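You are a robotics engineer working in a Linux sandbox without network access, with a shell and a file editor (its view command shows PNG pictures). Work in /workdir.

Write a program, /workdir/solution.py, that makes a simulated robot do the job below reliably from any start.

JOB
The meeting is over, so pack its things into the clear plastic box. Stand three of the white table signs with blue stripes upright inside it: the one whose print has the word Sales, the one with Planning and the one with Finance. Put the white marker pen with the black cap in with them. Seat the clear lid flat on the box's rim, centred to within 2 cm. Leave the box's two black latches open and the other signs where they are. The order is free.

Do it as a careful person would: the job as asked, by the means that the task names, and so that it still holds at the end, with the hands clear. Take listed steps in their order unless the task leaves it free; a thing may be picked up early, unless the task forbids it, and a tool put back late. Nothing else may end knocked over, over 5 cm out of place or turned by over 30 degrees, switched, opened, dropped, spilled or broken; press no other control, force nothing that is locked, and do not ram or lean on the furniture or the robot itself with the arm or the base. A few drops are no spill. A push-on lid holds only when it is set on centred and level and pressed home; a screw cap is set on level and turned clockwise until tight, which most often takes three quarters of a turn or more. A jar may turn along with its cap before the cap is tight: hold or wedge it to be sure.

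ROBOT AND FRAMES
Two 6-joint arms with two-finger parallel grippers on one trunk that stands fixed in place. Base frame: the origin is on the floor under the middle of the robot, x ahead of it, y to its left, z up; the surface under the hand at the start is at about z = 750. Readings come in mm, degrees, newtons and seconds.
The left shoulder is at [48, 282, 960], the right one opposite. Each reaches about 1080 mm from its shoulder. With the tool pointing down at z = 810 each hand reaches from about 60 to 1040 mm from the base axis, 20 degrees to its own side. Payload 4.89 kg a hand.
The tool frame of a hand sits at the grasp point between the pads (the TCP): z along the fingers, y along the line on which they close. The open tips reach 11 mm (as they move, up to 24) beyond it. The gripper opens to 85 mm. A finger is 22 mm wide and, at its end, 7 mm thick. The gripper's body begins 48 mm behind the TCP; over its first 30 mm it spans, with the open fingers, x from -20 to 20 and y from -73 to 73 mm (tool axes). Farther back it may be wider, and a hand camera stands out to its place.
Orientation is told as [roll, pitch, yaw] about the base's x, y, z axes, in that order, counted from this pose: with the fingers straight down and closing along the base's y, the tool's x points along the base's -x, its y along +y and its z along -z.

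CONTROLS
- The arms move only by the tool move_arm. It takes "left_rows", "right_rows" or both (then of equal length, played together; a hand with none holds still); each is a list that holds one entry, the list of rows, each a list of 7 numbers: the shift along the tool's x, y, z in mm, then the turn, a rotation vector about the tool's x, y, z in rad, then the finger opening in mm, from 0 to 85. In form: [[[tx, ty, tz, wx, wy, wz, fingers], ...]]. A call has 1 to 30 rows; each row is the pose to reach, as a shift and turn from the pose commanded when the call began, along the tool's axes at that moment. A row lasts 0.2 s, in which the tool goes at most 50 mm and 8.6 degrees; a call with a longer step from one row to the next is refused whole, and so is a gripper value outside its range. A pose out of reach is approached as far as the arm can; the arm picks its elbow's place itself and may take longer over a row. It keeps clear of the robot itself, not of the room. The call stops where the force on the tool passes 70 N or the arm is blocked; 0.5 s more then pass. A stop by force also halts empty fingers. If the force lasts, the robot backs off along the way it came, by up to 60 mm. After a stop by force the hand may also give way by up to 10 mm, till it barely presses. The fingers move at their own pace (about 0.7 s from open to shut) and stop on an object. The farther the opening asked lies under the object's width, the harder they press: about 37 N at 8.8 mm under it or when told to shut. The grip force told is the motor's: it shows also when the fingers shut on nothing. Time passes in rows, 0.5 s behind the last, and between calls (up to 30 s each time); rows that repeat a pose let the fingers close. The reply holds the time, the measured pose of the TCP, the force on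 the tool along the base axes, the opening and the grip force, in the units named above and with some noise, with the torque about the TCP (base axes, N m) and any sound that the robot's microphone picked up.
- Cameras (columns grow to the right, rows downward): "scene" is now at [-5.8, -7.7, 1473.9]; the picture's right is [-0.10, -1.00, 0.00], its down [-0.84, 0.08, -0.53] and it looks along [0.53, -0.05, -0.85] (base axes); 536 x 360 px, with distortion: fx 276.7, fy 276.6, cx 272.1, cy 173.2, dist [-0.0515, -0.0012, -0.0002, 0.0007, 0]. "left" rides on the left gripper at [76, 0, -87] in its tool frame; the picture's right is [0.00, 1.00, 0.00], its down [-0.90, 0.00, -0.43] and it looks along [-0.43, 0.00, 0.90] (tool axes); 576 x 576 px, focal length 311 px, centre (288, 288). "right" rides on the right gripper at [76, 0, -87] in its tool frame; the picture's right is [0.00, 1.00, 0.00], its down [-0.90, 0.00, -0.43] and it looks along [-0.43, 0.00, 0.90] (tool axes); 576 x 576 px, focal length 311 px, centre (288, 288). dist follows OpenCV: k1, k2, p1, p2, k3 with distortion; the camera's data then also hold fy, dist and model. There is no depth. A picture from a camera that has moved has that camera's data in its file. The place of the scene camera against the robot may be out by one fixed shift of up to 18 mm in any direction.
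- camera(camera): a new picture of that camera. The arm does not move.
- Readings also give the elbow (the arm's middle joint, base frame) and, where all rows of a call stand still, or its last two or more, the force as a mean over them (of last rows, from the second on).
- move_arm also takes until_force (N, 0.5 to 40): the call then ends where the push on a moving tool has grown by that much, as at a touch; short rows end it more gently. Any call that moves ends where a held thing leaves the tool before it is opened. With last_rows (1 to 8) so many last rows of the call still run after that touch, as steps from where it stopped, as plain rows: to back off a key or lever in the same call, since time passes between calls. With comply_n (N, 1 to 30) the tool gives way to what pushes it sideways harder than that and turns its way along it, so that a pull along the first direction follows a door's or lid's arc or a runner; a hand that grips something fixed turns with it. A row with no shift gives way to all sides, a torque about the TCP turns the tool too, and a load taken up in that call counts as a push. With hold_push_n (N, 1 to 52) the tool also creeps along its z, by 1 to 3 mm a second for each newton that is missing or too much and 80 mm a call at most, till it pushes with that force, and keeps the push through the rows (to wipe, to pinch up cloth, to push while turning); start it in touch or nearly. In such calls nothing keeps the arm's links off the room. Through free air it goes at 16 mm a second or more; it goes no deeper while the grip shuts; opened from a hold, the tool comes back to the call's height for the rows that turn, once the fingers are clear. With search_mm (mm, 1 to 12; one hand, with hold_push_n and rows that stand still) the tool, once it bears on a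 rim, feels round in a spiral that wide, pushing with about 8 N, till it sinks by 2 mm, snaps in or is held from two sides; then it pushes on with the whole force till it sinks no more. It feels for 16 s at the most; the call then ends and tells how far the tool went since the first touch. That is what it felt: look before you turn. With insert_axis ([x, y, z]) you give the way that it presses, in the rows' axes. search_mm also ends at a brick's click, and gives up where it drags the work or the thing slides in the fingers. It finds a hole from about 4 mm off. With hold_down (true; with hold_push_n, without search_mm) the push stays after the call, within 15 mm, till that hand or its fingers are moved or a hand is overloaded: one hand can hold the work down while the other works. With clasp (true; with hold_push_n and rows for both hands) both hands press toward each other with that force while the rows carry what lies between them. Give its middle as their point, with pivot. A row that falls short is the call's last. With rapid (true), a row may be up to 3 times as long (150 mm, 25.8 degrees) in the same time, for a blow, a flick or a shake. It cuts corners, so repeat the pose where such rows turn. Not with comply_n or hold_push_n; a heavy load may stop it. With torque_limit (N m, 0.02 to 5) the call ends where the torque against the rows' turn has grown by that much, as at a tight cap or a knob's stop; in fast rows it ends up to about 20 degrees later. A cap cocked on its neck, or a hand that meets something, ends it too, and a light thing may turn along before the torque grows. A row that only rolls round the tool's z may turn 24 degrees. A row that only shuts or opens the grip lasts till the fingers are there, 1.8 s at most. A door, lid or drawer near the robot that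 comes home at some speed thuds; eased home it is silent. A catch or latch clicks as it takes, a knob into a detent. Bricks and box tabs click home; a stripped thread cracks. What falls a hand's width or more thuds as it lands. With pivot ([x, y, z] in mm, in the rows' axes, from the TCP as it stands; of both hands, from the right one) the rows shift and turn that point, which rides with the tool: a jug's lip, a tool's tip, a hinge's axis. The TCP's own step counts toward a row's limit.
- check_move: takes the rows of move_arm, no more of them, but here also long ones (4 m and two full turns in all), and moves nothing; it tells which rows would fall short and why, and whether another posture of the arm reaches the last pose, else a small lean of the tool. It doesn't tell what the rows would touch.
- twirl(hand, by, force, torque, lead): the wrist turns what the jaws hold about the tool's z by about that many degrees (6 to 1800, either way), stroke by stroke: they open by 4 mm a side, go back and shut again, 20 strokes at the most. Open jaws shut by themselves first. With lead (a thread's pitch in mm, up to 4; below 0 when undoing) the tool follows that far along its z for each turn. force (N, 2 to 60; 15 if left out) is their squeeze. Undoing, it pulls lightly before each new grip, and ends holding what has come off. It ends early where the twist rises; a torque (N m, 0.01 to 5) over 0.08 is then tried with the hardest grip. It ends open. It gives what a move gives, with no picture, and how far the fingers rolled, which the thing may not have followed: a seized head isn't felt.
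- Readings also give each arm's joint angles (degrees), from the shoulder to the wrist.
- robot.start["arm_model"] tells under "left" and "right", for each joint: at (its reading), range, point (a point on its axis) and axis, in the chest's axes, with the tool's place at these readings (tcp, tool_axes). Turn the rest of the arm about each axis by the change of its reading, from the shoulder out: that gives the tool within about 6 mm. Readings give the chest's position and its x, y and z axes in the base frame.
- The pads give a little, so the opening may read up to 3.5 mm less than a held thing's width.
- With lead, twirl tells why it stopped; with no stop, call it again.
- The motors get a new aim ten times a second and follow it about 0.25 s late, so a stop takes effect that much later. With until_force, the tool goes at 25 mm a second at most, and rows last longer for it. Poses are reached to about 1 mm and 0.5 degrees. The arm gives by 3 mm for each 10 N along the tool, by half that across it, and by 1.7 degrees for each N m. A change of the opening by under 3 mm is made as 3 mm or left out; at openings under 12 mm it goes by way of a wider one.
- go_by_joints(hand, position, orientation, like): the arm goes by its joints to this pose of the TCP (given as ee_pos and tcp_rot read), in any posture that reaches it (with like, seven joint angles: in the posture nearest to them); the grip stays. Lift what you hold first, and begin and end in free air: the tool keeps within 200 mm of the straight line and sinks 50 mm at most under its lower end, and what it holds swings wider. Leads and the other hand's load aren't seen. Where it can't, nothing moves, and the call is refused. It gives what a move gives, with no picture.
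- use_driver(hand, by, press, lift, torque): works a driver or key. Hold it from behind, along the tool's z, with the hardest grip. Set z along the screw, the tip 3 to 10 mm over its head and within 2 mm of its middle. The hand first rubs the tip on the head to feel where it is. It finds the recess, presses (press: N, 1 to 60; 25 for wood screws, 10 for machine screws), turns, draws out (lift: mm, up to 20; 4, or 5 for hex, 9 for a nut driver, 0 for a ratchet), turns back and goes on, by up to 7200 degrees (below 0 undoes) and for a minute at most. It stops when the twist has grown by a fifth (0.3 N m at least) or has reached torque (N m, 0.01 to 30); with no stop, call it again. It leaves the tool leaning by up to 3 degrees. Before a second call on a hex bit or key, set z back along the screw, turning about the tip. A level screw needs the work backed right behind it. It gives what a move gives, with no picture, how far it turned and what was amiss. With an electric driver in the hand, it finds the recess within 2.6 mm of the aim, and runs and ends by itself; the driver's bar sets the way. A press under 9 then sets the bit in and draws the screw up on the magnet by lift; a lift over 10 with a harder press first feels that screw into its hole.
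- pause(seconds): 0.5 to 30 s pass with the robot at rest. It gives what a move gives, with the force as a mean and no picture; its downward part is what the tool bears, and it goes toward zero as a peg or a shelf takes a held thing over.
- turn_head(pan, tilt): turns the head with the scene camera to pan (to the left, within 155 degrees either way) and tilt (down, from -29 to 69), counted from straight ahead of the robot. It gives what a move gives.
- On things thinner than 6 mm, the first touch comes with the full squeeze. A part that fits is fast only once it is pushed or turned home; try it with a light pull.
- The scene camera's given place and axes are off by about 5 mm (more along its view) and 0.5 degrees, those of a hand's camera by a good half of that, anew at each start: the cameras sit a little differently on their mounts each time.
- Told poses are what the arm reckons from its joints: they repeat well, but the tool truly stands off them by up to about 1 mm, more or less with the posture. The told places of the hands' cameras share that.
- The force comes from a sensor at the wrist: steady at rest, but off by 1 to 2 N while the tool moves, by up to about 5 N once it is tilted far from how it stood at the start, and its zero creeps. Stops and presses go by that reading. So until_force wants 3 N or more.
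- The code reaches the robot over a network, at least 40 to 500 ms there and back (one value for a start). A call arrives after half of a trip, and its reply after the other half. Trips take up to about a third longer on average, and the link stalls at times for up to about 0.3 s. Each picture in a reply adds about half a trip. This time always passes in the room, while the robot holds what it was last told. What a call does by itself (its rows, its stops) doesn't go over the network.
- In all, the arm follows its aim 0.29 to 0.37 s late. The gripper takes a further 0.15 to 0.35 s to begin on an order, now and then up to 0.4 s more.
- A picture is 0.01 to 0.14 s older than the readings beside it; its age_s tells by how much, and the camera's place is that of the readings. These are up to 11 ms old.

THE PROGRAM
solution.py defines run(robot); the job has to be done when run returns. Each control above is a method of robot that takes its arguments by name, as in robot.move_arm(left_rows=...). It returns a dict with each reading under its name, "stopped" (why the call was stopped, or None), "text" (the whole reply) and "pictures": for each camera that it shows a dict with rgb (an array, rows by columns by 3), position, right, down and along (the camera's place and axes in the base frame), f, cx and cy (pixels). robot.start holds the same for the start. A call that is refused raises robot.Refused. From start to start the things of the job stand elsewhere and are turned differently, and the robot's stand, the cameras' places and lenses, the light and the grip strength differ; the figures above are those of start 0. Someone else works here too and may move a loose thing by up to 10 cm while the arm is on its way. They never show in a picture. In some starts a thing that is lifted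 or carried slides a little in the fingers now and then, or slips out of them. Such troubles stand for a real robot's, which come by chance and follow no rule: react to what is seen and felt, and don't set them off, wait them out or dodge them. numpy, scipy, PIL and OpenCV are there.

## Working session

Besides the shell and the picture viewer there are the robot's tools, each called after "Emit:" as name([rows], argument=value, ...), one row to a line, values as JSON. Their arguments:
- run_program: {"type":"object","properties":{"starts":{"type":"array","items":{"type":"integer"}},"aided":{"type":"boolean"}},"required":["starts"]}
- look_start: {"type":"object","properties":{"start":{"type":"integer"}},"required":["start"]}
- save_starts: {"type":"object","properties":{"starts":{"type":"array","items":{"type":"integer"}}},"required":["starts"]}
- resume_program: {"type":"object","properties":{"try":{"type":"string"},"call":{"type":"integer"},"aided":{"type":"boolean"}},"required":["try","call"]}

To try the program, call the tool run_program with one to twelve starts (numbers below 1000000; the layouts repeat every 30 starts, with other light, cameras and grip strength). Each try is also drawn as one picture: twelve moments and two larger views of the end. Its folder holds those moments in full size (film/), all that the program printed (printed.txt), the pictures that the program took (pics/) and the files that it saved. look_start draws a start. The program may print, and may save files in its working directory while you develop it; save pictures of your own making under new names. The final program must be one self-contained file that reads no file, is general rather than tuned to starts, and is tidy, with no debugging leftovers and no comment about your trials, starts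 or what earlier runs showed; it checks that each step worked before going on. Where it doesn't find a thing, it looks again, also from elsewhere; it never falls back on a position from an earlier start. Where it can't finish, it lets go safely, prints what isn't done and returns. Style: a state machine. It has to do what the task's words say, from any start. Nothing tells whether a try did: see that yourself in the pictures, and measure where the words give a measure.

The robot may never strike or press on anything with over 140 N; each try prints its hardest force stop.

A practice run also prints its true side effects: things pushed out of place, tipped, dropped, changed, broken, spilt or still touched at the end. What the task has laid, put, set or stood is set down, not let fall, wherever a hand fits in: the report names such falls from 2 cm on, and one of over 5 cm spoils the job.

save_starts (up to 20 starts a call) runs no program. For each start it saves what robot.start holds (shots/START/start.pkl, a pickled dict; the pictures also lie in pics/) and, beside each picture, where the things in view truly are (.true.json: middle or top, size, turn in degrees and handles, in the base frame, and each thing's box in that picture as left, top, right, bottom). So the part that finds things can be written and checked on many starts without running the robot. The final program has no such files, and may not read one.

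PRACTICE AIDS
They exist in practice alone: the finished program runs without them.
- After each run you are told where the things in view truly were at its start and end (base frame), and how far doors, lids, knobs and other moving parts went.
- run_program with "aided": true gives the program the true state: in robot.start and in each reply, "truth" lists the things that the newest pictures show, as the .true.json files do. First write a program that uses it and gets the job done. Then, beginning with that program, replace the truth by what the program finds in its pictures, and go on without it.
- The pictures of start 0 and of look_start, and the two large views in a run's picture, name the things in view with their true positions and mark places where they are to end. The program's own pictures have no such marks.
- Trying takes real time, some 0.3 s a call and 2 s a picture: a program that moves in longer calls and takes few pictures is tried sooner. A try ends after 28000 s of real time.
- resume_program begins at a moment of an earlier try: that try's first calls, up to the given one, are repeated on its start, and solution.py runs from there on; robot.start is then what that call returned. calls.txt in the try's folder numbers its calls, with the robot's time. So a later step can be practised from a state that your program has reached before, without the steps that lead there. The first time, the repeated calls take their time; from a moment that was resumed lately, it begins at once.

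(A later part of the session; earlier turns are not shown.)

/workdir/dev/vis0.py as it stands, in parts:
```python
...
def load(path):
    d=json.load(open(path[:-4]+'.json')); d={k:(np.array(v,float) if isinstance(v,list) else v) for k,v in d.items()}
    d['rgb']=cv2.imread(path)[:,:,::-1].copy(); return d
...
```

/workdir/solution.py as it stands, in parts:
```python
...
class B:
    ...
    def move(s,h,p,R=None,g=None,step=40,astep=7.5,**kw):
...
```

View /workdir/viz/a.png

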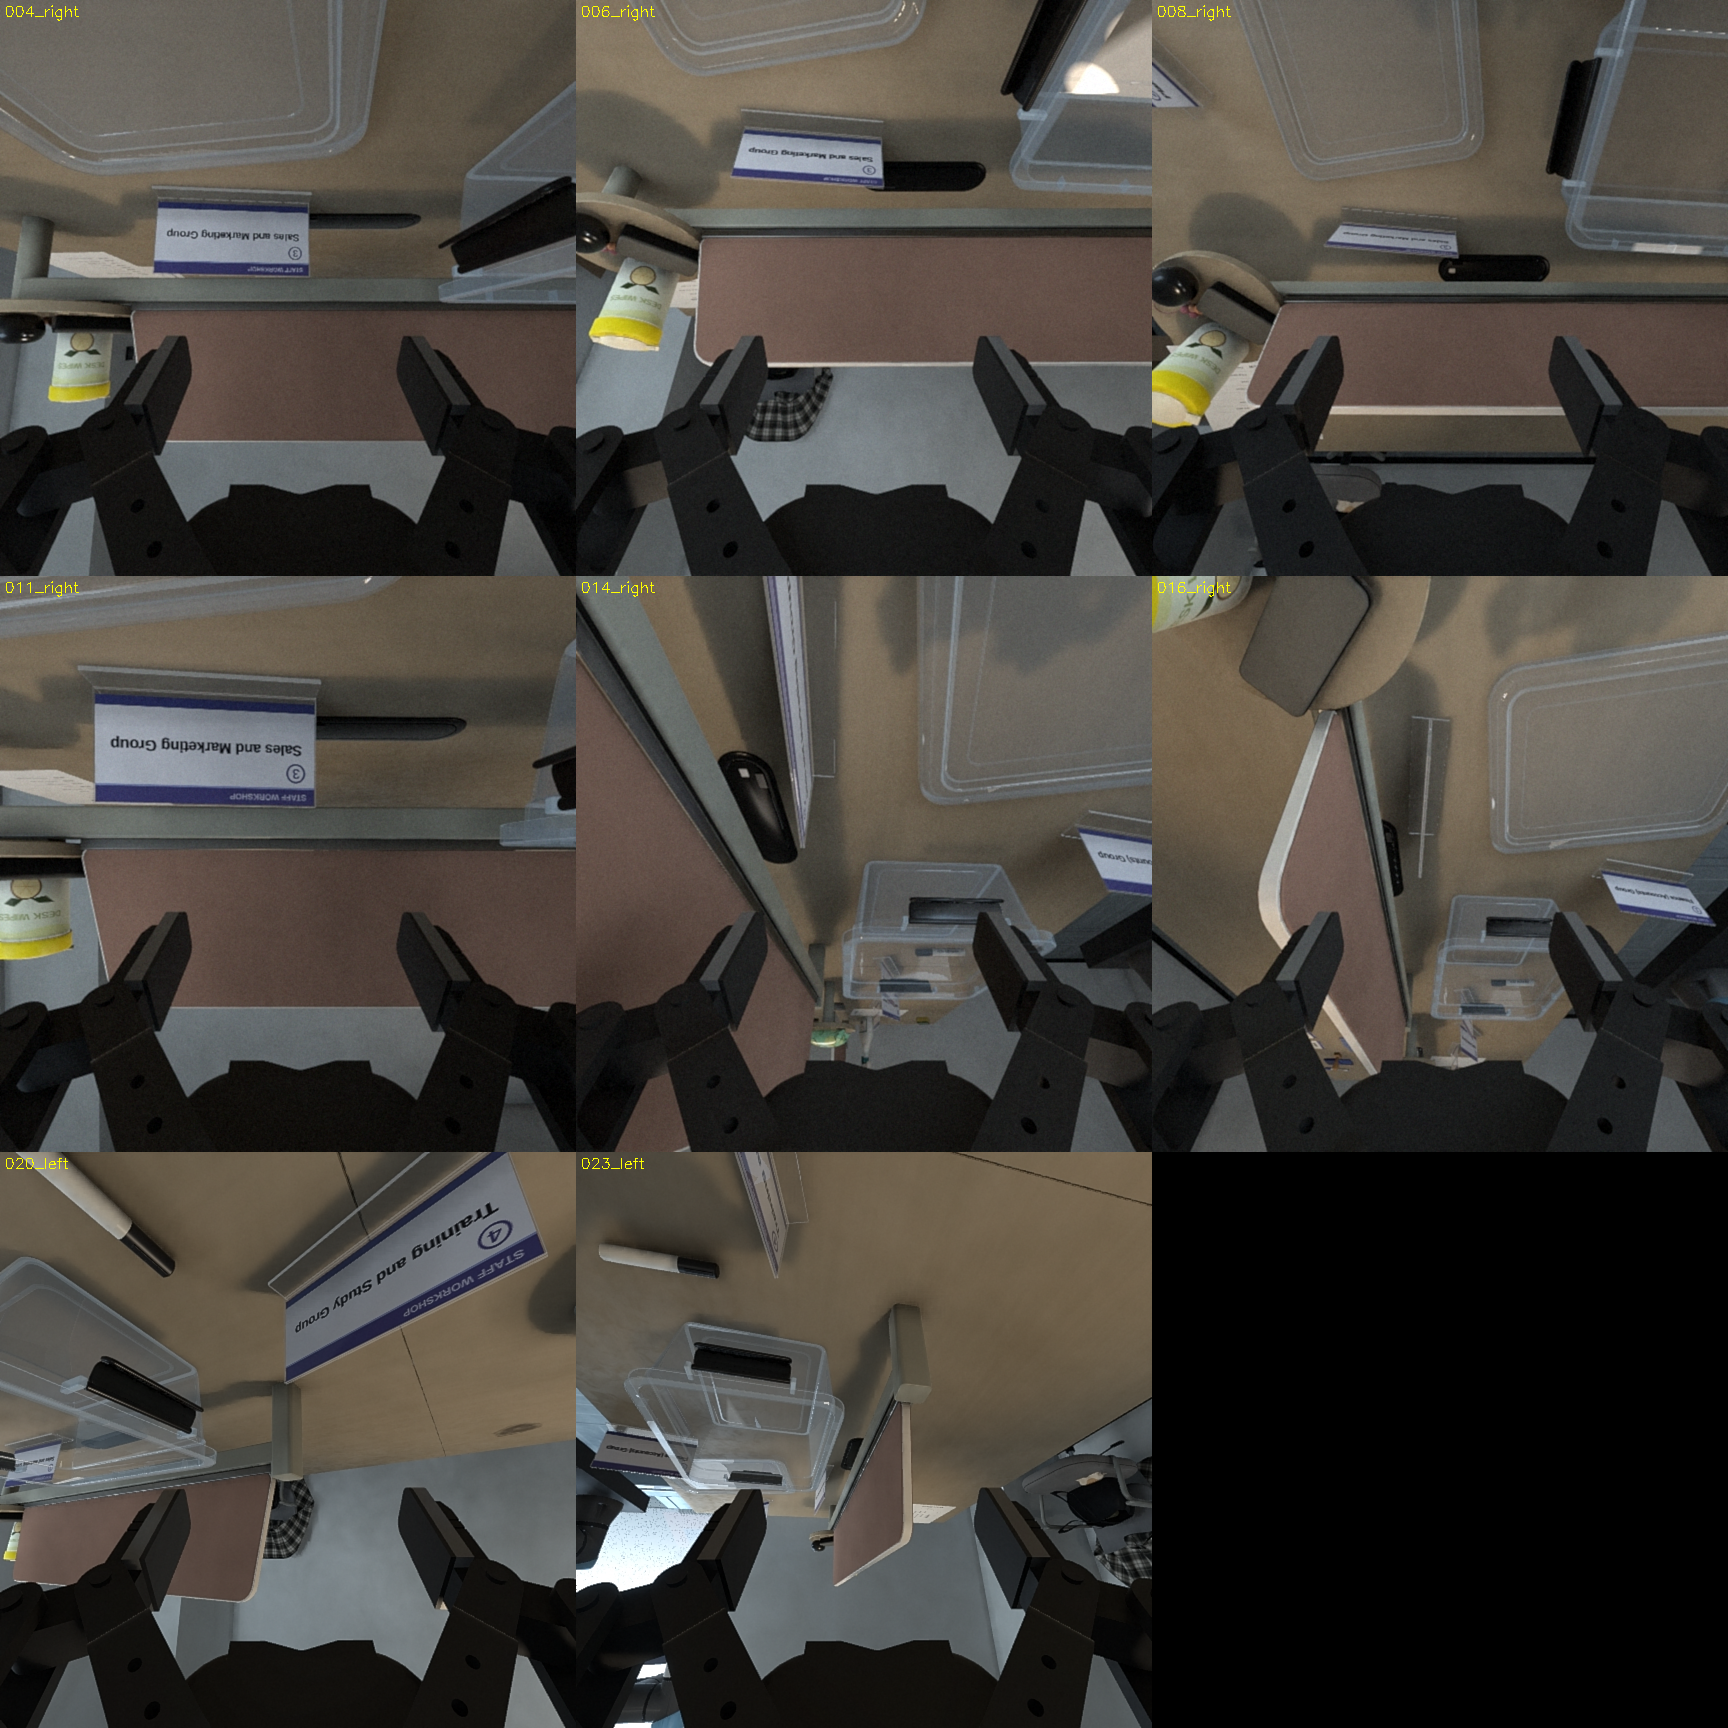

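```bash
cd /workdir; cat >> dev/vis0.py <<'E'
def ray(c,u,v):
    d=c['right']*(u+.5-c['cx'])/c['f']+c['down']*(v+.5-c['cy'])/c['f']+c['along']; return c['position'],d/np.linalg.norm(d)
def tri(rs):
    A=sum(np.eye(3)-np.outer(d,d) for o,d in rs); b=sum((np.eye(3)-np.outer(d,d))@o for o,d in rs); return np.linalg.solve(A,b)
E
python3 - <<'E'
import sys; sys.path.insert(0,'dev')
from vis0 import *
P='runs/008_start0/pics/'
a,b,c,d,e,f=[load(P+f'{n}_right.png') for n in ('004','006','008','011','014','016')]
g,h=[load(P+f'{n}_left.png') for n in ('020','023')]
def t2(l):
    rs=[]
    for k,v in l:
        o,dd=ray(k,288,v); dd=dd*[1,0,1]; rs.append((o*[1,0,1],dd/np.linalg.norm(dd)))
    A=sum(np.eye(3)-np.outer(d,d) for o,d in rs); bb=sum((np.eye(3)-np.outer(d,d))@o for o,d in rs); return np.linalg.solve(A,bb).round(1)
print('pink bottom',t2([(a,311),(b,236),(c,302),(d,850-576)]))
print('pink top',t2([(a,440),(b,363),(c,406),(d,1006-576)]))
print('rail bottom',t2([(a,277),(b,208),(c,282),(d,807-576)]))
print('rail top',t2([(a,302),(b,228),(c,295),(d,839-576)]))
print('right corner',tri([ray(a,133,312),ray(b,701-576,237),ray(c,1284-1152,303),ray(d,85,851-576),ray(f,1333-1152,712-576)]))
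print('left corner',tri([ray(g,269,1479-1152),ray(h,899-576,1403-1152)]))
print('post top',tri([ray(g,286,1470-1152),ray(h,912-576,1392-1152)]))
print('post foot',tri([ray(g,284,1384-1152),ray(h,904-576,1304-1152)]))
print('rpost foot',tri([ray(a,37,216),ray(b,621-576,168)]))
E
```

```text
pink bottom [885.7   0.  895.1]
pink top [ 893.7    0.  1073.6]
rail bottom [879.1   0.  847.4]
rail top [881.7   0.  883. ]
right corner [ 889.50323369 -330.12852326  895.21830123]
left corner [888.15395605 480.31650322 904.23080322]
post top [903.01341992 498.32547214 892.25931495]
post foot [897.01560956 505.69838001 739.5087477 ]
rpost foot [ 892.02917254 -498.64013235  746.21075065]
```

```bash
mkdir -p /workdir/src; cd /workdir; cat > src/p1_geom.py <<'E'
"""Pack three named table signs and a marker pen into the clear box and seat its lid.

Lengths are in mm and angles in degrees, in the robot's base frame. A pose is
[x, y, z, roll, pitch, yaw] of a hand; a frame is a 4 x 4 matrix.
"""
import itertools
from dataclasses import dataclass, field

import cv2
import numpy as np
from scipy import ndimage, optimize
from scipy.spatial.transform import Rotation

# ---------------------------------------------------------------- sizes of the things

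DESK = 750.0

SIGN_HALF, SIGN_FOOT, SIGN_TOP = 100.0, 25.0, 107.0
PEN_HALF, PEN_RADIUS = 67.0, 9.5
BOX_FLOOR, BOX_RIM = 4.0, 140.0
FLOOR_HALF, MOUTH_HALF, RIM_HALF = (154.0, 109.0), (175.0, 130.0), (194.0, 149.0)
LID_HALF, LID_TOP, LID_PANEL = (197.0, 152.0), 16.0, 6.0
RIDGE_WIDTH = 29.0
LID_SEAT = 131.0
SHELF_RADIUS, SHELF_TOP = 100.0, 155.0
SCREEN_LOW, SCREEN_TOP = 145.0, 323.0

# ---------------------------------------------------------------- frames and solids

DOWN = np.diag([-1.0, 1.0, -1.0, 1.0])


def shift(x=0.0, y=0.0, z=0.0):
    frame = np.eye(4)
    frame[:3, 3] = x, y, z
    return frame


def turn(axis, degrees):
    frame = np.eye(4)
    i, j = {"x": (1, 2), "y": (2, 0), "z": (0, 1)}[axis]
    c, s = np.cos(np.radians(degrees)), np.sin(np.radians(degrees))
    frame[i, i], frame[i, j], frame[j, i], frame[j, j] = c, -s, s, c
    return frame


def standing(x, y, yaw, z=DESK):
    return shift(x, y, z) @ turn("z", yaw)


def inverse(frame):
    return np.linalg.inv(frame)


def apply(frame, points):
    return np.asarray(points, float) @ frame[:3, :3].T + frame[:3, 3]


def heading(frame):
    return float(np.degrees(np.arctan2(frame[1, 0], frame[0, 0])))


def lean(frame):
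    return float(np.degrees(np.arccos(np.clip(frame[2, 2], -1, 1))))


def wrap(angle, period=360.0):
    return (angle + period / 2) % period - period / 2


def apart(a, b):
    """Level distance between the origins of two frames."""
    return float(np.linalg.norm(a[:2, 3] - b[:2, 3]))


def frames_of(poses):
    poses = np.asarray(poses, float)
    flat = poses.reshape(-1, 6)
    frames = np.tile(np.eye(4), (len(flat), 1, 1))
    frames[:, :3, :3] = Rotation.from_euler("xyz", flat[:, 3:], degrees=True).as_matrix()
    frames[:, :3, 3] = flat[:, :3]
    return (frames @ DOWN).reshape(poses.shape[:-1] + (4, 4))


def pose_of(frame):
    r = frame @ DOWN
    angles = np.arctan2([r[2, 1], -r[2, 0], r[1, 0]], [r[2, 2], np.hypot(r[2, 1], r[2, 2]), r[0, 0]])
    return np.r_[frame[:3, 3], np.degrees(angles)]


def moved(pose, x=0.0, y=0.0, z=0.0):
    return pose + [x, y, z, 0, 0, 0]


def at_height(pose, z):
    return moved(pose, z=z - pose[2])


def backed(pose, distance):
    """The pose drawn back along its fingers."""
    return moved(pose, *(-distance * frames_of(pose)[:3, 2]))


def sample_path(poses, step, turn_step):
    """Poses along straight legs, the first given one left out."""
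    out = []
    for a, b in zip(poses[:-1], poses[1:]):
        count = max(np.linalg.norm(b[:3] - a[:3]) / step, np.linalg.norm(b[3:] - a[3:]) / turn_step, 1)
        out.append(np.linspace(a, b, int(np.ceil(count)) + 1)[1:])
    return np.concatenate(out)


def outline_distance(x, y, half_x, half_y, corner):
    """Signed distance from a rectangle with round corners."""
    dx, dy = np.abs(x) - half_x + corner, np.abs(y) - half_y + corner
    return np.hypot(np.maximum(dx, 0), np.maximum(dy, 0)) + np.minimum(np.maximum(dx, dy), 0) - corner


def extrude(level, z, low, high):
    """Signed distance from a prism, given that from its cross-section."""
    upright = np.maximum(low - z, z - high)
    return np.hypot(np.maximum(level, 0), np.maximum(upright, 0)) + np.minimum(np.maximum(level, upright), 0)


def block(p, half_x, half_y, low, high, corner=0.0):
    return extrude(outline_distance(p[:, 0], p[:, 1], half_x, half_y, corner), p[:, 2], low, high)


def sign_solid(p):
    return np.minimum(block(p, SIGN_HALF, 2.5, 0, SIGN_TOP), block(p, SIGN_HALF, SIGN_FOOT, 0, 4))


def pen_solid(p):
    return block(p, PEN_HALF, PEN_RADIUS + 1, 0, 2 * PEN_RADIUS + 2)


def lid_solid(p):
    return block(p, *LID_HALF, 0, LID_TOP, 35)


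def box_solid(p):
    x, y, z = p.T
    flare = (MOUTH_HALF[0] - FLOOR_HALF[0]) * np.clip(z / 110, 0, 1)
    wall = outline_distance(x, y, FLOOR_HALF[0] + flare, FLOOR_HALF[1] + flare, 12 + flare)
    mouth = outline_distance(x, y, *MOUTH_HALF, 30)
    rim = outline_distance(x, y, *RIM_HALF, 35)
    latch = outline_distance(np.abs(x) - 204, y, 18, 62, 4)
    lugs = outline_distance(np.abs(x) - 195, y, 12, 70, 2)
    return np.minimum.reduce([
        extrude(np.abs(wall - 2) - 2, z, 0, BOX_RIM),
        extrude(np.maximum(rim, -mouth), z, BOX_RIM - 14, BOX_RIM),
        extrude(latch, z, 88, 128),
        extrude(lugs, z, 115, BOX_RIM + 5)])


def screen_solid(p):
    """The origin lies under the middle of the panel's face, x along it and y toward the robot."""
    return np.minimum.reduce([
        block(p + [0, 13, 0], 410, 13, SCREEN_LOW - 12, SCREEN_TOP + 4),
        block(p + [80, 11, 0], 530, 21, SCREEN_LOW - 48, SCREEN_LOW - 6),
        block(p + [-428, 11, 0], 22, 21, 0, SCREEN_LOW),
        block(p + [575, 11, 0], 22, 21, 0, SCREEN_LOW)])


def shelf_solid(p):
    """The disc with the small things on it, and the tall canister at its back."""
    disc = np.hypot(p[:, 0], p[:, 1]) - SHELF_RADIUS
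    canister = np.hypot(p[:, 0] - 50, p[:, 1] + 7) - 48
    return np.minimum(extrude(disc, p[:, 2], SHELF_TOP - 18, SHELF_TOP + 28),
                      extrude(canister, p[:, 2], SHELF_TOP, SHELF_TOP + 135))


def lattice(xs, ys, zs, radius):
    return np.array([(x, y, z, radius) for x in xs for y in ys for z in zs], float)


def round_rectangle(half_x, half_y, corner, spacing):
    """Points along a rectangle with round corners, and their outward normals."""
    points, normals = [], []
    for k in range(4):
        long, short = (half_x, half_y) if k % 2 else (half_y, half_x)
        count = int(round(2 * (long - corner) / spacing))
        side = (np.arange(count) + 0.5) / count * 2 * (long - corner) - (long - corner)
        count = max(1, int(round(corner * np.pi / 2 / spacing)))
        angle = (np.arange(count) + 0.5) / count * np.pi / 2
        arc = np.c_[np.cos(angle), np.sin(angle)]
        quarter = turn("z", 90 * k)[:2, :2].T
        points += [np.c_[np.full(len(side), short), side] @ quarter,
                   (arc * corner + [short - corner, long - corner]) @ quarter]
        normals += [np.tile([1.0, 0.0], (len(side), 1)) @ quarter, arc @ quarter]
    return np.concatenate(points), np.concatenate(normals)


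def _lid_balls():
    edge = round_rectangle(LID_HALF[0] - 8, LID_HALF[1] - 8, 28, 12)[0]
    return np.r_[np.c_[edge, np.full((len(edge), 2), 8.0)],
                 lattice(np.linspace(-160, 160, 11), np.linspace(-115, 115, 9), [8], 6)]


SOLIDS = {"sign": sign_solid, "pen": pen_solid, "lid": lid_solid, "box": box_solid,
          "screen": screen_solid, "shelf": shelf_solid}
EXTENTS = {"sign": 150, "pen": 75, "lid": 250, "box": 290, "screen": 700, "shelf": 320}
_SIGN_STEPS = np.linspace(2 - SIGN_HALF, SIGN_HALF - 2, 15)
BALLS = {
    "sign": np.r_[lattice(_SIGN_STEPS, [0], np.linspace(15, SIGN_TOP - 2, 6), 2),
                  lattice(_SIGN_STEPS, [2 - SIGN_FOOT, 0, SIGN_FOOT - 2], [2], 2)],
    "pen": lattice(np.linspace(9 - PEN_HALF, PEN_HALF - 9, 13), [0], [PEN_RADIUS], PEN_RADIUS),
    "lid": _lid_balls()}


@dataclass(eq=False)
class Thing:
    """Something on the desk. Its frame lies under its middle, with x along its length."""
    kind: str
    frame: np.ndarray
    name: str = ""

    def distance(self, points):
        local = apply(inverse(self.frame), points)
        distance = np.linalg.norm(local, axis=1) - EXTENTS[self.kind]
        near = distance < 100
        distance[near] = SOLIDS[self.kind](local[near])
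        return distance

    @property
    def place(self):
        return self.frame[:3, 3]

E
cat > src/p2_arm.py <<'E'

# ---------------------------------------------------------------- arms

TOOL_LENGTH, WRIST_LINK, WRIST_OFFSET, UPPER_ARM, FOREARM = 242.0, 100.0, 134.0, 425.0, 392.0
WRIST_LIMIT = 168.0
OPEN = 85.0


class Setback(Exception):
    """A step did not go as it should."""


def tip_reach(opening):
    """How far the fingertips stand beyond the grasp point."""
    return float(np.sqrt(57.15 ** 2 - (opening / 2 - 4.9) ** 2) - 32.7)


def finger_balls(opening):
    half, tip = opening / 2, tip_reach(opening)
    return np.r_[lattice([-7, 0, 7], [-half - 4, half + 4], tip - np.array([4, 12, 20, 28, 36]), 4),
                 lattice([-5, 5], [-half - 8, half + 8], tip - np.array([20, 30]), 6)]


def hand_balls(opening, camera):
    """Balls that fill the gripper behind its pads, in the tool frame."""
    half, tip = opening / 2, tip_reach(opening)
    joint = np.array([half + 18, tip - 46])
    knuckle = np.array([np.interp(opening, [0, 30, 85], [53, 58, 64]),
                        np.interp(opening, [0, 30, 85], [-57, -62, -80])])
    links = np.r_[np.linspace(joint, knuckle, 6), np.linspace(knuckle, [30, -88], 4)[1:]]
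    ring = [(27 * np.cos(a), 27 * np.sin(a), -108, 12) for a in np.arange(12) * np.pi / 6]
    return np.r_[[(x, side * y, z, 9) for y, z in links for x in (-9, 9) for side in (-1, 1)],
                 lattice([0], [-22, 0, 22], [-67, -88], 20), ring,
                 lattice([0], [0], np.arange(-135, -230, -22), 41),
                 lattice([-41], [0], [-90, -105], 21),
                 [(*(camera + [8, 0, -10]), 22), (55, 0, -110, 11)]]


class Arm:
    """One arm: what it reads, where its links lie at a pose, and its moves."""

    def __init__(self, link, name):
        self.link, self.name = link, name
        self.side = 1 if name == "left" else -1
        start = link.last
        self.base = np.array(start["arm_model"][name]["point"][0]) + start["chest position"]
        picture = start["pictures"][name]
        self.opening = min(OPEN, self.width)
        self.aim = np.zeros(6)
        self.aim = self.pose
        self.mount = inverse(frames_of(self.aim)) @ camera_frame(picture)
        self.load = None
        self.hold = None

    @property
    def pose(self):
        pose = np.r_[self.link.last[self.name + "_ee_pos"], self.link.last[self.name + "_tcp_rot"]]
        pose[5] = self.aim[5] + wrap(pose[5] - self.aim[5])
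        return pose

    @property
    def frame(self):
        return frames_of(self.pose)

    @property
    def width(self):
        return float(self.link.last[self.name + "_gripper_width"])

    @property
    def force(self):
        return np.array(self.link.last[self.name + "_ft_force"], float)

    def links(self, frames):
        """Balls along the wrist and forearm at these frames, whether each is in reach, and the last joint."""
        axis = frames[:, :3, 2]
        wrist = frames[:, :3, 3] - TOOL_LENGTH * axis
        out = wrist - self.base
        radius = np.maximum(np.hypot(out[:, 0], out[:, 1]), WRIST_OFFSET + 1)
        swing = np.arctan2(out[:, 1], out[:, 0]) + self.side * np.arcsin(WRIST_OFFSET / radius)
        ahead = np.c_[np.cos(swing), np.sin(swing), np.zeros(len(swing))]
        across = np.c_[-ahead[:, 1], ahead[:, 0], ahead[:, 2]]
        link = np.cross(axis, across)
        bend = np.linalg.norm(link, axis=1)
        link /= np.maximum(bend, 1e-6)[:, None]
        knee = wrist - WRIST_LINK * link
        far, high = ((knee - self.base) * ahead).sum(1), knee[:, 2] - self.base[2]
        span = np.hypot(far, high)
        slope = np.arctan2(high, far) + np.arccos(np.clip(
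            (UPPER_ARM ** 2 + span ** 2 - FOREARM ** 2) / (2 * UPPER_ARM * span), -1, 1))
        elbow = self.base + UPPER_ARM * (np.cos(slope)[:, None] * ahead + np.sin(slope)[:, None] * [0, 0, 1])
        end = knee + self.side * WRIST_OFFSET * across
        tool_x = frames[:, :3, 0]
        twist = np.degrees(np.arctan2((np.cross(link, tool_x) * axis).sum(1), -(link * tool_x).sum(1)))
        reached = ((span < UPPER_ARM + FOREARM - 12) & (span > 150) & (far > 60) & (bend > 0.45)
                   & (np.abs(twist) < WRIST_LIMIT))
        centres = [wrist, wrist - 25 * axis, (wrist + knee) / 2, knee, knee - 25 * link, (knee + end) / 2, end]
        centres += [end + (elbow - end) * part for part in np.linspace(0.14, 1, 7)]
        return np.stack(centres, 1), reached, twist

    def unwound(self, pose):
        """The same pose, its yaw counted so that the way there keeps the last joint in its range."""
        here = self.aim
        twist = self.links(frames_of([here, pose]))[2]
        bearings = [np.degrees(np.arctan2(p[1] - self.base[1], p[0] - self.base[0])) for p in (here, pose)]
        yaw = here[5] + wrap(bearings[1] - bearings[0]) - (twist[1] - twist[0])
        return np.r_[pose[:5], yaw + wrap(pose[5] - yaw)]

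    def body(self):
        """Balls that fill the hand and the arm as they stand."""
        frame = self.frame
        hand = hand_balls(self.opening, self.mount[:3, 3])
        hand = np.r_[hand[hand[:, 3] > 15], lattice([0], [-45, 0, 45], [0, -45], 30)]
        links = self.links(frame[None])[0][0]
        return np.r_[np.c_[apply(frame, hand[:, :3]), hand[:, 3]], np.c_[links, np.full(len(links), 56.0)]]

    def play(self, poses, **options):
        """Go through the poses, one a row. Returns why the arm stopped early, if it did."""
        for first in range(0, len(poses), 30):
            part = poses[first:first + 30]
            steps = inverse(frames_of(self.aim)) @ frames_of(part)
            rows = np.c_[steps[:, :3, 3], Rotation.from_matrix(steps[:, :3, :3]).as_rotvec(),
                         np.full(len(part), self.opening)]
            stopped = self.link.call("move_arm", **{self.name + "_rows": [rows.tolist()]}, **options)["stopped"]
            self.aim = np.array(part[-1])
            if stopped:
                self.aim = part[np.argmin(np.linalg.norm(
                    np.c_[part[:, :3] - self.pose[:3], wrap(part[:, 3:] - self.pose[3:])], axis=1))]
                self.aim = self.pose
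                return stopped
            error = self.pose - self.aim
            if np.linalg.norm(error[:3]) > 10 or np.linalg.norm(error[3:]) > 5:
                self.aim = self.pose
                return "the pose was not reached"
        return None

    def follow(self, waypoints, step=42.0, turn_step=7.5):
        """Travel along the waypoints, easing in and out."""
        poses = sample_path([self.aim, *waypoints], step / 4, turn_step / 4)
        picks, index = [], -1
        while index < len(poses) - 1:
            left = len(poses) - 1 - index
            index += max(1, min(4, len(picks) + 1, (left + 1) // 2))
            picks.append(index)
        stopped = self.play(poses[picks])
        if stopped:
            raise Setback(f"the {self.name} arm stopped on its way: {stopped}")

    def feel(self, goal, force=4.0, step=4.0):
        """Creep toward the goal; True if something was touched before it."""
        return bool(self.play(sample_path([self.aim, goal], step, 1.0), until_force=force))

    def grip(self, opening):
        self.opening = opening
        self.play(np.array([self.aim, self.aim]))

    def preshape(self, opening):
        """Let the fingers go to this opening during the next move."""
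        self.opening = opening


class Link:
    """The robot, with its newest readings."""

    def __init__(self, robot):
        self.robot = robot
        self.last = dict(robot.start)

    def call(self, control, **arguments):
        try:
            reply = getattr(self.robot, control)(**arguments)
        except self.robot.Refused as refusal:
            raise Setback(f"{control} was refused: {refusal}") from refusal
        self.last.update(reply)
        return reply


def camera_frame(picture):
    frame = np.eye(4)
    frame[:3] = np.c_[picture["right"], picture["down"], picture["along"], picture["position"]]
    return frame

E
cat > src/p3_plan.py <<'E'

# ---------------------------------------------------------------- planning

MARGIN = 7.0
CARRY_HEIGHT = DESK + BOX_RIM + 28
SIGN_SPACING = 64.0


@dataclass
class Plan:
    """How one arm takes a thing and where it sets it down."""
    arm: Arm
    thing: Thing
    opening: float
    hover: np.ndarray
    grasp: np.ndarray
    hold: np.ndarray
    exit: list = field(default_factory=list)
    goal: np.ndarray = None


class Planner:
    """Chooses grips, places and ways that keep the arms and their loads clear of all that is known."""

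    def __init__(self, arms, things):
        self.arms, self.things = arms, things

    def gaps(self, balls, frames, things, desk=False):
        """For each frame, the least distance of the balls that ride on it from the things."""
        points = np.einsum("nij,mj->nmi", frames[:, :3, :3], balls[:, :3]) + frames[:, None, :3, 3]
        return self.point_gaps(points, balls[:, 3], things, desk)

    @staticmethod
    def point_gaps(points, radii, things, desk=False):
        flat = points.reshape(-1, 3)
        distance = flat[:, 2] - DESK if desk else np.full(len(flat), 500.0)
        for thing in things:
            distance = np.minimum(distance, thing.distance(flat))
        return (distance.reshape(points.shape[:2]) - radii).min(1)

    def clearance(self, arm, poses, opening, target=None, hold=None, crowd=False):
        """Free room at each pose, far below zero out of reach.

        The fingers may touch the target; with a hold, the target rides along with the hand.
        With crowd, the other arm counts as well.
        """
        frames = frames_of(np.atleast_2d(poses))
        others = [thing for thing in self.things if thing is not target]
        links, reached, _ = arm.links(frames)
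        room = np.full(len(frames), -1000.0)
        frames, links = frames[reached], links[reached]
        if not len(frames):
            return room
        hand = hand_balls(opening, arm.mount[:3, 3])
        gaps = [self.gaps(hand, frames, self.things if hold is None else others, desk=True),
                self.gaps(finger_balls(opening), frames, others),
                self.point_gaps(links, 56.0, others, desk=True)]
        if hold is not None:
            gaps.append(self.gaps(BALLS[target.kind], frames @ hold, others))
        if crowd:
            own = np.r_[hand[hand[:, 3] > 15], lattice([0], [-45, 0, 45], [0, -45], 30)]
            if hold is not None:
                load = BALLS[target.kind][::3]
                own = np.r_[own, np.c_[apply(hold, load[:, :3]), load[:, 3] + 10]]
            points = np.einsum("nij,mj->nmi", frames[:, :3, :3], own[:, :3]) + frames[:, None, :3, 3]
            points = np.concatenate([points, links], 1)
            radii = np.r_[own[:, 3], np.full(links.shape[1], 56.0)]
            body = self.partner(arm).body()
            between = np.linalg.norm(points[:, :, None] - body[:, :3], axis=3) - body[:, 3] - radii[:, None]
            gaps.append(between.min((1, 2)) - 25)
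        room[reached] = np.minimum.reduce(gaps)
        return room

    def partner(self, arm):
        return next(other for other in self.arms if other is not arm)

    def path_room(self, arm, waypoints, opening, target=None, hold=None, crowd=False):
        poses = np.r_[[waypoints[0]], sample_path(waypoints, 12, 4)]
        return self.clearance(arm, poses, opening, target, hold, crowd).min()

    def route(self, arm, goal, start=None, opening=None, target=None, hold=None, crowd=True):
        """Waypoints from the start to the goal, or None."""
        start = arm.aim if start is None else start
        opening = arm.opening if opening is None else opening
        ends = self.clearance(arm, [start, goal], opening, target, hold, crowd)
        if ends[1] < -2:
            return None
        wanted = min(20.0, ends[1] - 2, max(ends[0], -20) - 2)
        top = max(start[2], goal[2])
        middle = (start + goal) / 2
        ways = [[goal]]
        for height in top + np.array([0, 50, 110, 190]):
            up, over = at_height(start, height), at_height(goal, height)
            ways.append([up, over, goal])
            for back in (70, 170):
                ways.append([moved(up, x=-back), moved(over, x=-back), moved(goal, x=-back), goal])
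                ways.append([moved(start, x=-back), moved(up, x=-back), over, goal])
            for x in (480, 600):
                via = np.r_[x, arm.side * 220, height, middle[3:]]
                ways.append([up, via, over, goal])
        for way in ways:
            if self.path_room(arm, [start, *way], opening, target, hold, crowd) >= wanted:
                return way
        return None

    # ---- grips

    @staticmethod
    def sign_grips(sign):
        """Cost, opening, tool frame and the sign's frame in the closed hand, for pinches of the top edge."""
        for along, flip, pitch, roll in itertools.product(
                (0, -30, 30, -60, 60, -80, 80), (0, 180), (0, -15, 15, -30, 30, -42, 42),
                (0, -10, 10, -18, 18, -26, 26, -33, 33)):
            edge = shift(along, 0, SIGN_TOP - 15)
            hand = turn("z", flip) @ turn("y", pitch) @ DOWN @ shift(z=-10)
            cost = abs(along) / 12 + abs(pitch) / 8 + abs(roll) / 2.2
            yield (cost, 34.0, sign.frame @ edge @ turn("x", roll) @ hand, inverse(edge @ hand))

    @staticmethod
    def pen_grips(pen):
        for along, flip, pitch, roll, opening in itertools.product(
                (0, -18, 18, -36, 36, -50, 50), (0, 180), (0, -15, 15, -30, 30, -45, 45),
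                (0, -8, 8, -14, 14, -19, 19), (34.0,)):
            hand = turn("x", roll) @ turn("z", flip) @ turn("y", pitch) @ DOWN
            corners = [(x, side * (opening / 2 + 6), 0) for x in (-11, 11) for side in (-1, 1)]
            beyond = (PEN_RADIUS - 1.0 + apply(hand, corners)[:, 2].min()) / -hand[2, 2]
            local = shift(along, 0, PEN_RADIUS) @ hand @ shift(z=beyond - tip_reach(2 * PEN_RADIUS))
            cost = abs(along) / 9 + abs(pitch) / 7 + abs(roll) / 2.5
            yield cost, opening, pen.frame @ local, inverse(local)

    @staticmethod
    def lid_grips(lid):
        for side, flip, along in itertools.product((0, 90, 180, 270), (0, 180), (0, -30, 30)):
            edge = LID_HALF[0 if side % 180 else 1] - RIDGE_WIDTH / 2
            local = (turn("z", side) @ shift(along, edge, LID_PANEL + 1 + tip_reach(RIDGE_WIDTH))
                     @ turn("z", flip) @ DOWN)
            yield abs(along) / 5 + (12 if side % 180 else 0), 50.0, lid.frame @ local, inverse(local)

    def exits(self, plan):
        """Ways to bring the gripped thing up to carrying height, straight up first."""
        level = pose_of(plan.thing.frame @ inverse(plan.hold))
        level[5] = plan.grasp[5] + wrap(level[5] - plan.grasp[5])
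        rise = CARRY_HEIGHT + (30 if plan.thing.kind == "lid" else 0) - plan.thing.place[2]
        rise = max(rise, 45)
        yield [moved(level, z=25), moved(level, z=rise)]
        for distance, bearing in itertools.product((35, 70, 110), (180, 140, 220, 90, 270, 0)):
            x, y = distance * np.cos(np.radians(bearing)), distance * np.sin(np.radians(bearing))
            yield [moved(plan.grasp, x / 6, y / 6, 8), moved(plan.grasp, x / 2, y / 2, 24),
                   moved(level, x, y, 26), moved(level, x, y, rise)]

    def settings(self, arm, thing, hold, goals):
        """Cost, the goal, and the pose that sets the held thing down on it, for each way that is free."""
        options = []
        for cost, goal in goals:
            for flip, roll in itertools.product((0, 180), range(-36, 37, 9) if thing.kind == "pen" else (0,)):
                frame = goal @ turn("z", flip)
                if roll:
                    frame = frame @ shift(z=PEN_RADIUS) @ turn("x", roll) @ shift(z=-PEN_RADIUS)
                tool = frame @ inverse(hold)
                slant = abs(np.degrees(np.arcsin(tool[2, 1])))
                if slant < 20:
                    options.append((cost + slant / 5, goal, pose_of(tool)))
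        poses = np.array([option[2] for option in options])
        tops = poses + [0, 0, 1, 0, 0, 0] * np.array([[self.rise(thing, option[1])] for option in options])
        others = [other for other in self.things if other is not thing]
        room = np.minimum(self.clearance(arm, poses, 50.0 if thing.kind == "lid" else 30.0, thing, None
                                         if thing.kind == "lid" else hold),
                          self.clearance(arm, tops, 30.0, thing, hold) + (8 if thing.kind == "lid" else 0))
        if thing.kind == "lid":
            away = [other for other in others if other.kind != "box"]
            frames = frames_of(poses)
            room = np.minimum(self.gaps(hand_balls(50.0, arm.mount[:3, 3]), frames, away),
                              self.clearance(arm, tops, 50.0, thing, hold) + 14)
            room[~arm.links(frames)[1]] = -1000
        found = [(cost + self.tightness(free), goal, pose)
                 for (cost, goal, pose), free in zip(options, room) if free >= MARGIN - 2]
        return sorted(found, key=lambda option: option[0])

    @staticmethod
    def rise(thing, goal):
        """How far over its goal a thing arrives."""
        return 55.0 if thing.kind == "lid" else CARRY_HEIGHT - goal[2, 3]

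    @staticmethod
    def tightness(room):
        return 0.7 * max(0.0, 16 - room)

    def transfer(self, thing, goals, avoid=()):
        """The cheapest plan that takes the thing to one of the goals, or None."""
        grips = list(getattr(self, thing.kind + "_grips")(thing))
        poses = np.array([pose_of(grip[2]) for grip in grips])
        ranked = []
        for arm in self.arms:
            room = self.clearance(arm, poses, grips[0][1], thing)
            distance = np.linalg.norm(thing.place[:2] - arm.base[:2])
            ranked += [(grips[k][0] + self.tightness(room[k]) + distance / 150, k, arm)
                       for k in np.flatnonzero(room >= MARGIN)]
        ranked.sort(key=lambda entry: entry[0])
        best, best_cost = None, np.inf
        for cost, k, arm in ranked[:400]:
            if cost >= best_cost:
                break
            _, opening, _, hold = grips[k]
            settings = [s for s in self.settings(arm, thing, hold, goals) if cost + s[0] < best_cost]
            if not settings:
                continue
            plan = Plan(arm, thing, opening, None, arm.unwound(poses[k]), hold)
            if not self.add_approach(plan) or not self.add_exit(plan):
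                continue
            for extra, goal, pose in settings[:3]:
                if self.carry_way(arm, thing, hold, plan.exit[-1], goal, pose, crowd=False):
                    plan.goal, best, best_cost = goal, plan, cost + extra - 1.0
                    break
        return best

    def add_approach(self, plan):
        height = max(DESK + BOX_RIM + 55, plan.grasp[2] + 70) if plan.thing.kind == "sign" else plan.grasp[2] + 110
        rise = height - plan.grasp[2]
        slanted = backed(plan.grasp, rise / -frames_of(plan.grasp)[2, 2])
        for hover in (slanted, moved(plan.grasp, z=rise)):
            if self.path_room(plan.arm, [hover, plan.grasp], plan.opening, plan.thing) >= MARGIN - 1:
                plan.hover = hover
                return True
        return False

    def add_exit(self, plan):
        width = {"sign": 5.0, "pen": 2 * PEN_RADIUS, "lid": RIDGE_WIDTH}[plan.thing.kind]
        first = self.clearance(plan.arm, plan.grasp, width, plan.thing, plan.hold)[0]
        fallback, most = None, min(first, 0) - 3
        for way in self.exits(plan):
            room = self.clearance(plan.arm, sample_path([plan.grasp, *way], 10, 4), width, plan.thing, plan.hold)
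            if room.min() >= min(first - 1, 10) and room[len(room) // 2:].min() >= 10:
                plan.exit = way
                return True
            if room.min() > most and room[-1] >= MARGIN:
                fallback, most = way, room.min()
        plan.exit = fallback
        return fallback is not None

    def carry_way(self, arm, thing, hold, start, goal, setting, crowd=True):
        """Waypoints that bring the held thing over its goal, or None."""
        top = arm.unwound(moved(setting, z=self.rise(thing, goal)))
        width = {"sign": 5.0, "pen": 2 * PEN_RADIUS, "lid": RIDGE_WIDTH}[thing.kind]
        return self.route(arm, top, start, width, thing, hold, crowd)

E
cat > dev/aided.py <<'E'

import time
def T_of(t):
    c=t['centre']; n=t['name']
    if n=='marker pen':
        a=t['yaw']+90
        return standing(c[0]+9*np.cos(np.radians(a)),c[1]+9*np.sin(np.radians(a)),a,t['foot_top_z'][0]+1)
    return standing(c[0],c[1],t['yaw'],t['foot_top_z'][0])
class Spy:
    def __init__(s,robot):
        s.r=robot; s.start=robot.start; s.Refused=robot.Refused; s.n=0; s.prev={}; s.note(robot.start,'start')
    def note(s,r,name):
        if 'truth' not in r: return
        s.truth=r['truth']
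        signs=[t for t in r['truth'] if t['name']=='table sign'][:3]
        cur={('sign%d'%i):t for i,t in enumerate(signs)}
        for t in r['truth']:
            if t['name'] in('marker pen','clear box lid'): cur[t['name'].split()[-1]]=t
            if t['name']=='storage box': cur['box']=dict(centre=t['top'],yaw=t['yaw'],tilt=0,name='box',foot_top_z=[750,890])
        s.cur=cur
        ch=[]
        for k,t in cur.items():
            v=(tuple(int(x) for x in t['centre']),int(t['yaw']),t['tilt'])
            if s.prev.get(k)!=v: ch.append(f'{k}={v}')
            s.prev[k]=v
        if name!='camera' or ch:
            f=lambda h:'%s %s w%.1f F%s'%(np.round(r[h+'_ee_pos']).astype(int).tolist(),np.round(r[h+'_tcp_rot']).astype(int).tolist(),r[h+'_gripper_width'],r[h+'_ft_force'])
            print('   #%d t%.0f'%(s.n,r.get('time_s',0)),name,f(name) if name in('left','right') else '',' '.join(ch),(r['stopped'] or '')[:90], r.get('sound',''))
    def __getattr__(s,name):
        def f(**kw):
            r=getattr(s.r,name)(**kw); s.n+=1
            extra=[k for k in r if k not in s.start and 'joints allow' not in k]
            if extra: print('      EXTRA',{k:r[k] for k in extra})
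            s.note(r,'left' if 'left_rows' in kw else 'right' if 'right_rows' in kw else name); return r
        return f
def run(robot):
    spy=Spy(robot); link=Link(spy); arms=[Arm(link,'left'),Arm(link,'right')]
    pc=spy.cur['pen']['centre']; dx,dy=pc[0]-558,pc[1]-530
    obj={k:Thing('sign' if 'sign' in k else k,T_of(t),k) for k,t in spy.cur.items()}
    things=list(obj.values())+[Thing('screen',standing(889+dx,75+dy,90)),Thing('shelf',standing(905+dx,-435+dy,0)),Thing('sign',standing(700+dx,700+dy,-76))]
    P=Planner(arms,things)
    def sync():
        for k,t in spy.cur.items():
            if not any(a.load is obj[k] for a in arms): obj[k].frame=T_of(t)
    def go(arm,goal):
        goal=arm.unwound(goal)
        way=P.route(arm,goal)
        if way is None: raise Setback('no route')
        arm.follow(way)
    def park(arm): go(arm,np.array([400,arm.side*560,1150,0,0,0.]))
    box=obj['box']
    def bf():
        f=box.frame@shift(z=BOX_FLOOR)
        return f if f[1,0]-.3*f[0,0]>0 else f@turn('z',180)
    free=[-1,0,1]
    try:
      for name in ['pen','sign2','sign0','sign1','lid']:
        th=obj[name]
        for attempt in range(3):
            sync(); t0=time.process_time()
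            def goals():
                if name=='pen': return [(0,bf()@shift(108,0,0)@turn('z',90))]
                if name=='lid': return [(0,box.frame@shift(z=LID_SEAT))]
                return [(0 if name!='sign2' else 3*(1+k),bf()@shift(-40,k*SIGN_SPACING,0)) for k in free]
            plan=P.transfer(th,goals())
            print(name,'plan %.1fs'%(time.process_time()-t0),plan and (plan.arm.name,plan.grasp.round(),len(plan.exit)))
            if plan is None: break
            arm=plan.arm
            park(P.partner(arm))
            arm.preshape(plan.opening); go(arm,plan.hover); link.call('camera',camera=arm.name)
            old=th.frame; sync()
            if apart(old,th.frame)>4: print('MOVED at hover'); continue
            arm.feel(plan.grasp,5); link.call('camera',camera=arm.name)
            sync()
            if apart(old,th.frame)>6: print('MOVED at grasp'); arm.follow([plan.hover]); continue
            arm.grip(0); arm.load=th
            try:
                arm.follow(plan.exit,20,4); link.call('camera',camera=arm.name)
                sync()
                gs=goals(); gs=[min(gs,key=lambda g:apart(g[1],plan.goal))]
                for c,goal,pose in P.settings(arm,th,plan.hold,gs):
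                    way=P.carry_way(arm,th,plan.hold,arm.aim,goal,pose)
                    if way: break
                else: print('NO WAY'); return
                arm.follow(way,24,5); link.call('camera',camera=arm.name); link.call('camera',camera='scene')
                t=spy.cur[name]; print('   in-hand error',(inverse(arm.frame@plan.hold)@T_of(t))[:3,3].round(),t['tilt'])
                pose=arm.unwound(pose); top=arm.aim
                arm.feel(moved(pose,z=-6),4 if name!='lid' else 6)
                print('   set down at',(arm.pose-pose).round(1))
            except Setback as e:
                print('SETBACK',e); link.call('pause',seconds=1); link.call('camera',camera='scene'); link.call('camera',camera=arm.name); arm.load=None; arm.follow([moved(arm.aim,z=60)]); sync()
                if spy.cur[name]['tilt']>20 and name!='pen': break
                continue
            arm.grip(50. if name=='lid' else 30.); arm.load=None
            arm.follow([top],25); sync()
            if 'sign' in name: free.remove(round((inverse(bf())@goal)[1,3]/SIGN_SPACING))
            break
      for a in arms: park(a)
    except Setback as e: print('GAVE UP',e)
    link.call('camera',camera='scene')
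    B=inverse(bf())
    print('END',{k:((B@T_of(t))[:3,3].round().tolist(),t['tilt']) for k,t in spy.cur.items() if k!='box'})
E
cat src/p1_geom.py src/p2_arm.py src/p3_plan.py dev/aided.py > solution.py
cat > dev/fake.py <<'E'
import sys,pickle,json,time,numpy as np
sys.path.insert(0,'/workdir'); import solution as S
from solution import *
def world(s):
    st=pickle.load(open(f'/workdir/shots/{s}/start.pkl','rb')); st['truth']=json.load(open(f'/workdir/shots/{s}/pics/000_scene.true.json'))['things']
    class R: start=st; Refused=Exception
    return R
for s in map(int,sys.argv[1:]):
    spy=Spy.__new__(Spy); r=world(s); spy.r=r; spy.start=r.start; spy.Refused=Exception; spy.n=0; spy.prev={}
    import io,contextlib
    with contextlib.redirect_stdout(io.StringIO()): spy.note(r.start,'start')
    link=Link(spy); arms=[Arm(link,'left'),Arm(link,'right')]
    pc=spy.cur['pen']['centre']; dx,dy=pc[0]-558,pc[1]-530
    obj={k:Thing('sign' if 'sign' in k else k,T_of(t),k) for k,t in spy.cur.items()}
    things=list(obj.values())+[Thing('screen',standing(889+dx,75+dy,90)),Thing('shelf',standing(905+dx,-435+dy,0)),Thing('sign',standing(700+dx,700+dy,-76))]
    P=Planner(arms,things); box=obj['box']
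    f=box.frame@shift(z=BOX_FLOOR); bf=f if f[1,0]-.3*f[0,0]>0 else f@turn('z',180)
    free=[-1,0,1]; out=[]
    for name in ['pen','sign2','sign0','sign1','lid']:
        if name=='pen': g=[(0,bf@shift(108,0,0)@turn('z',90))]
        elif name=='lid': g=[(0,box.frame@shift(z=LID_SEAT))]
        else: g=[(0 if name!='sign2' else 3*(1+k),bf@shift(-40,k*SIGN_SPACING,0)) for k in free]
        t0=time.time(); plan=P.transfer(obj[name],g)
        if plan is None: out.append(f'{name}:NONE({time.time()-t0:.1f})'); continue
        loc=inverse(obj[name].frame)@frames_of(plan.grasp)
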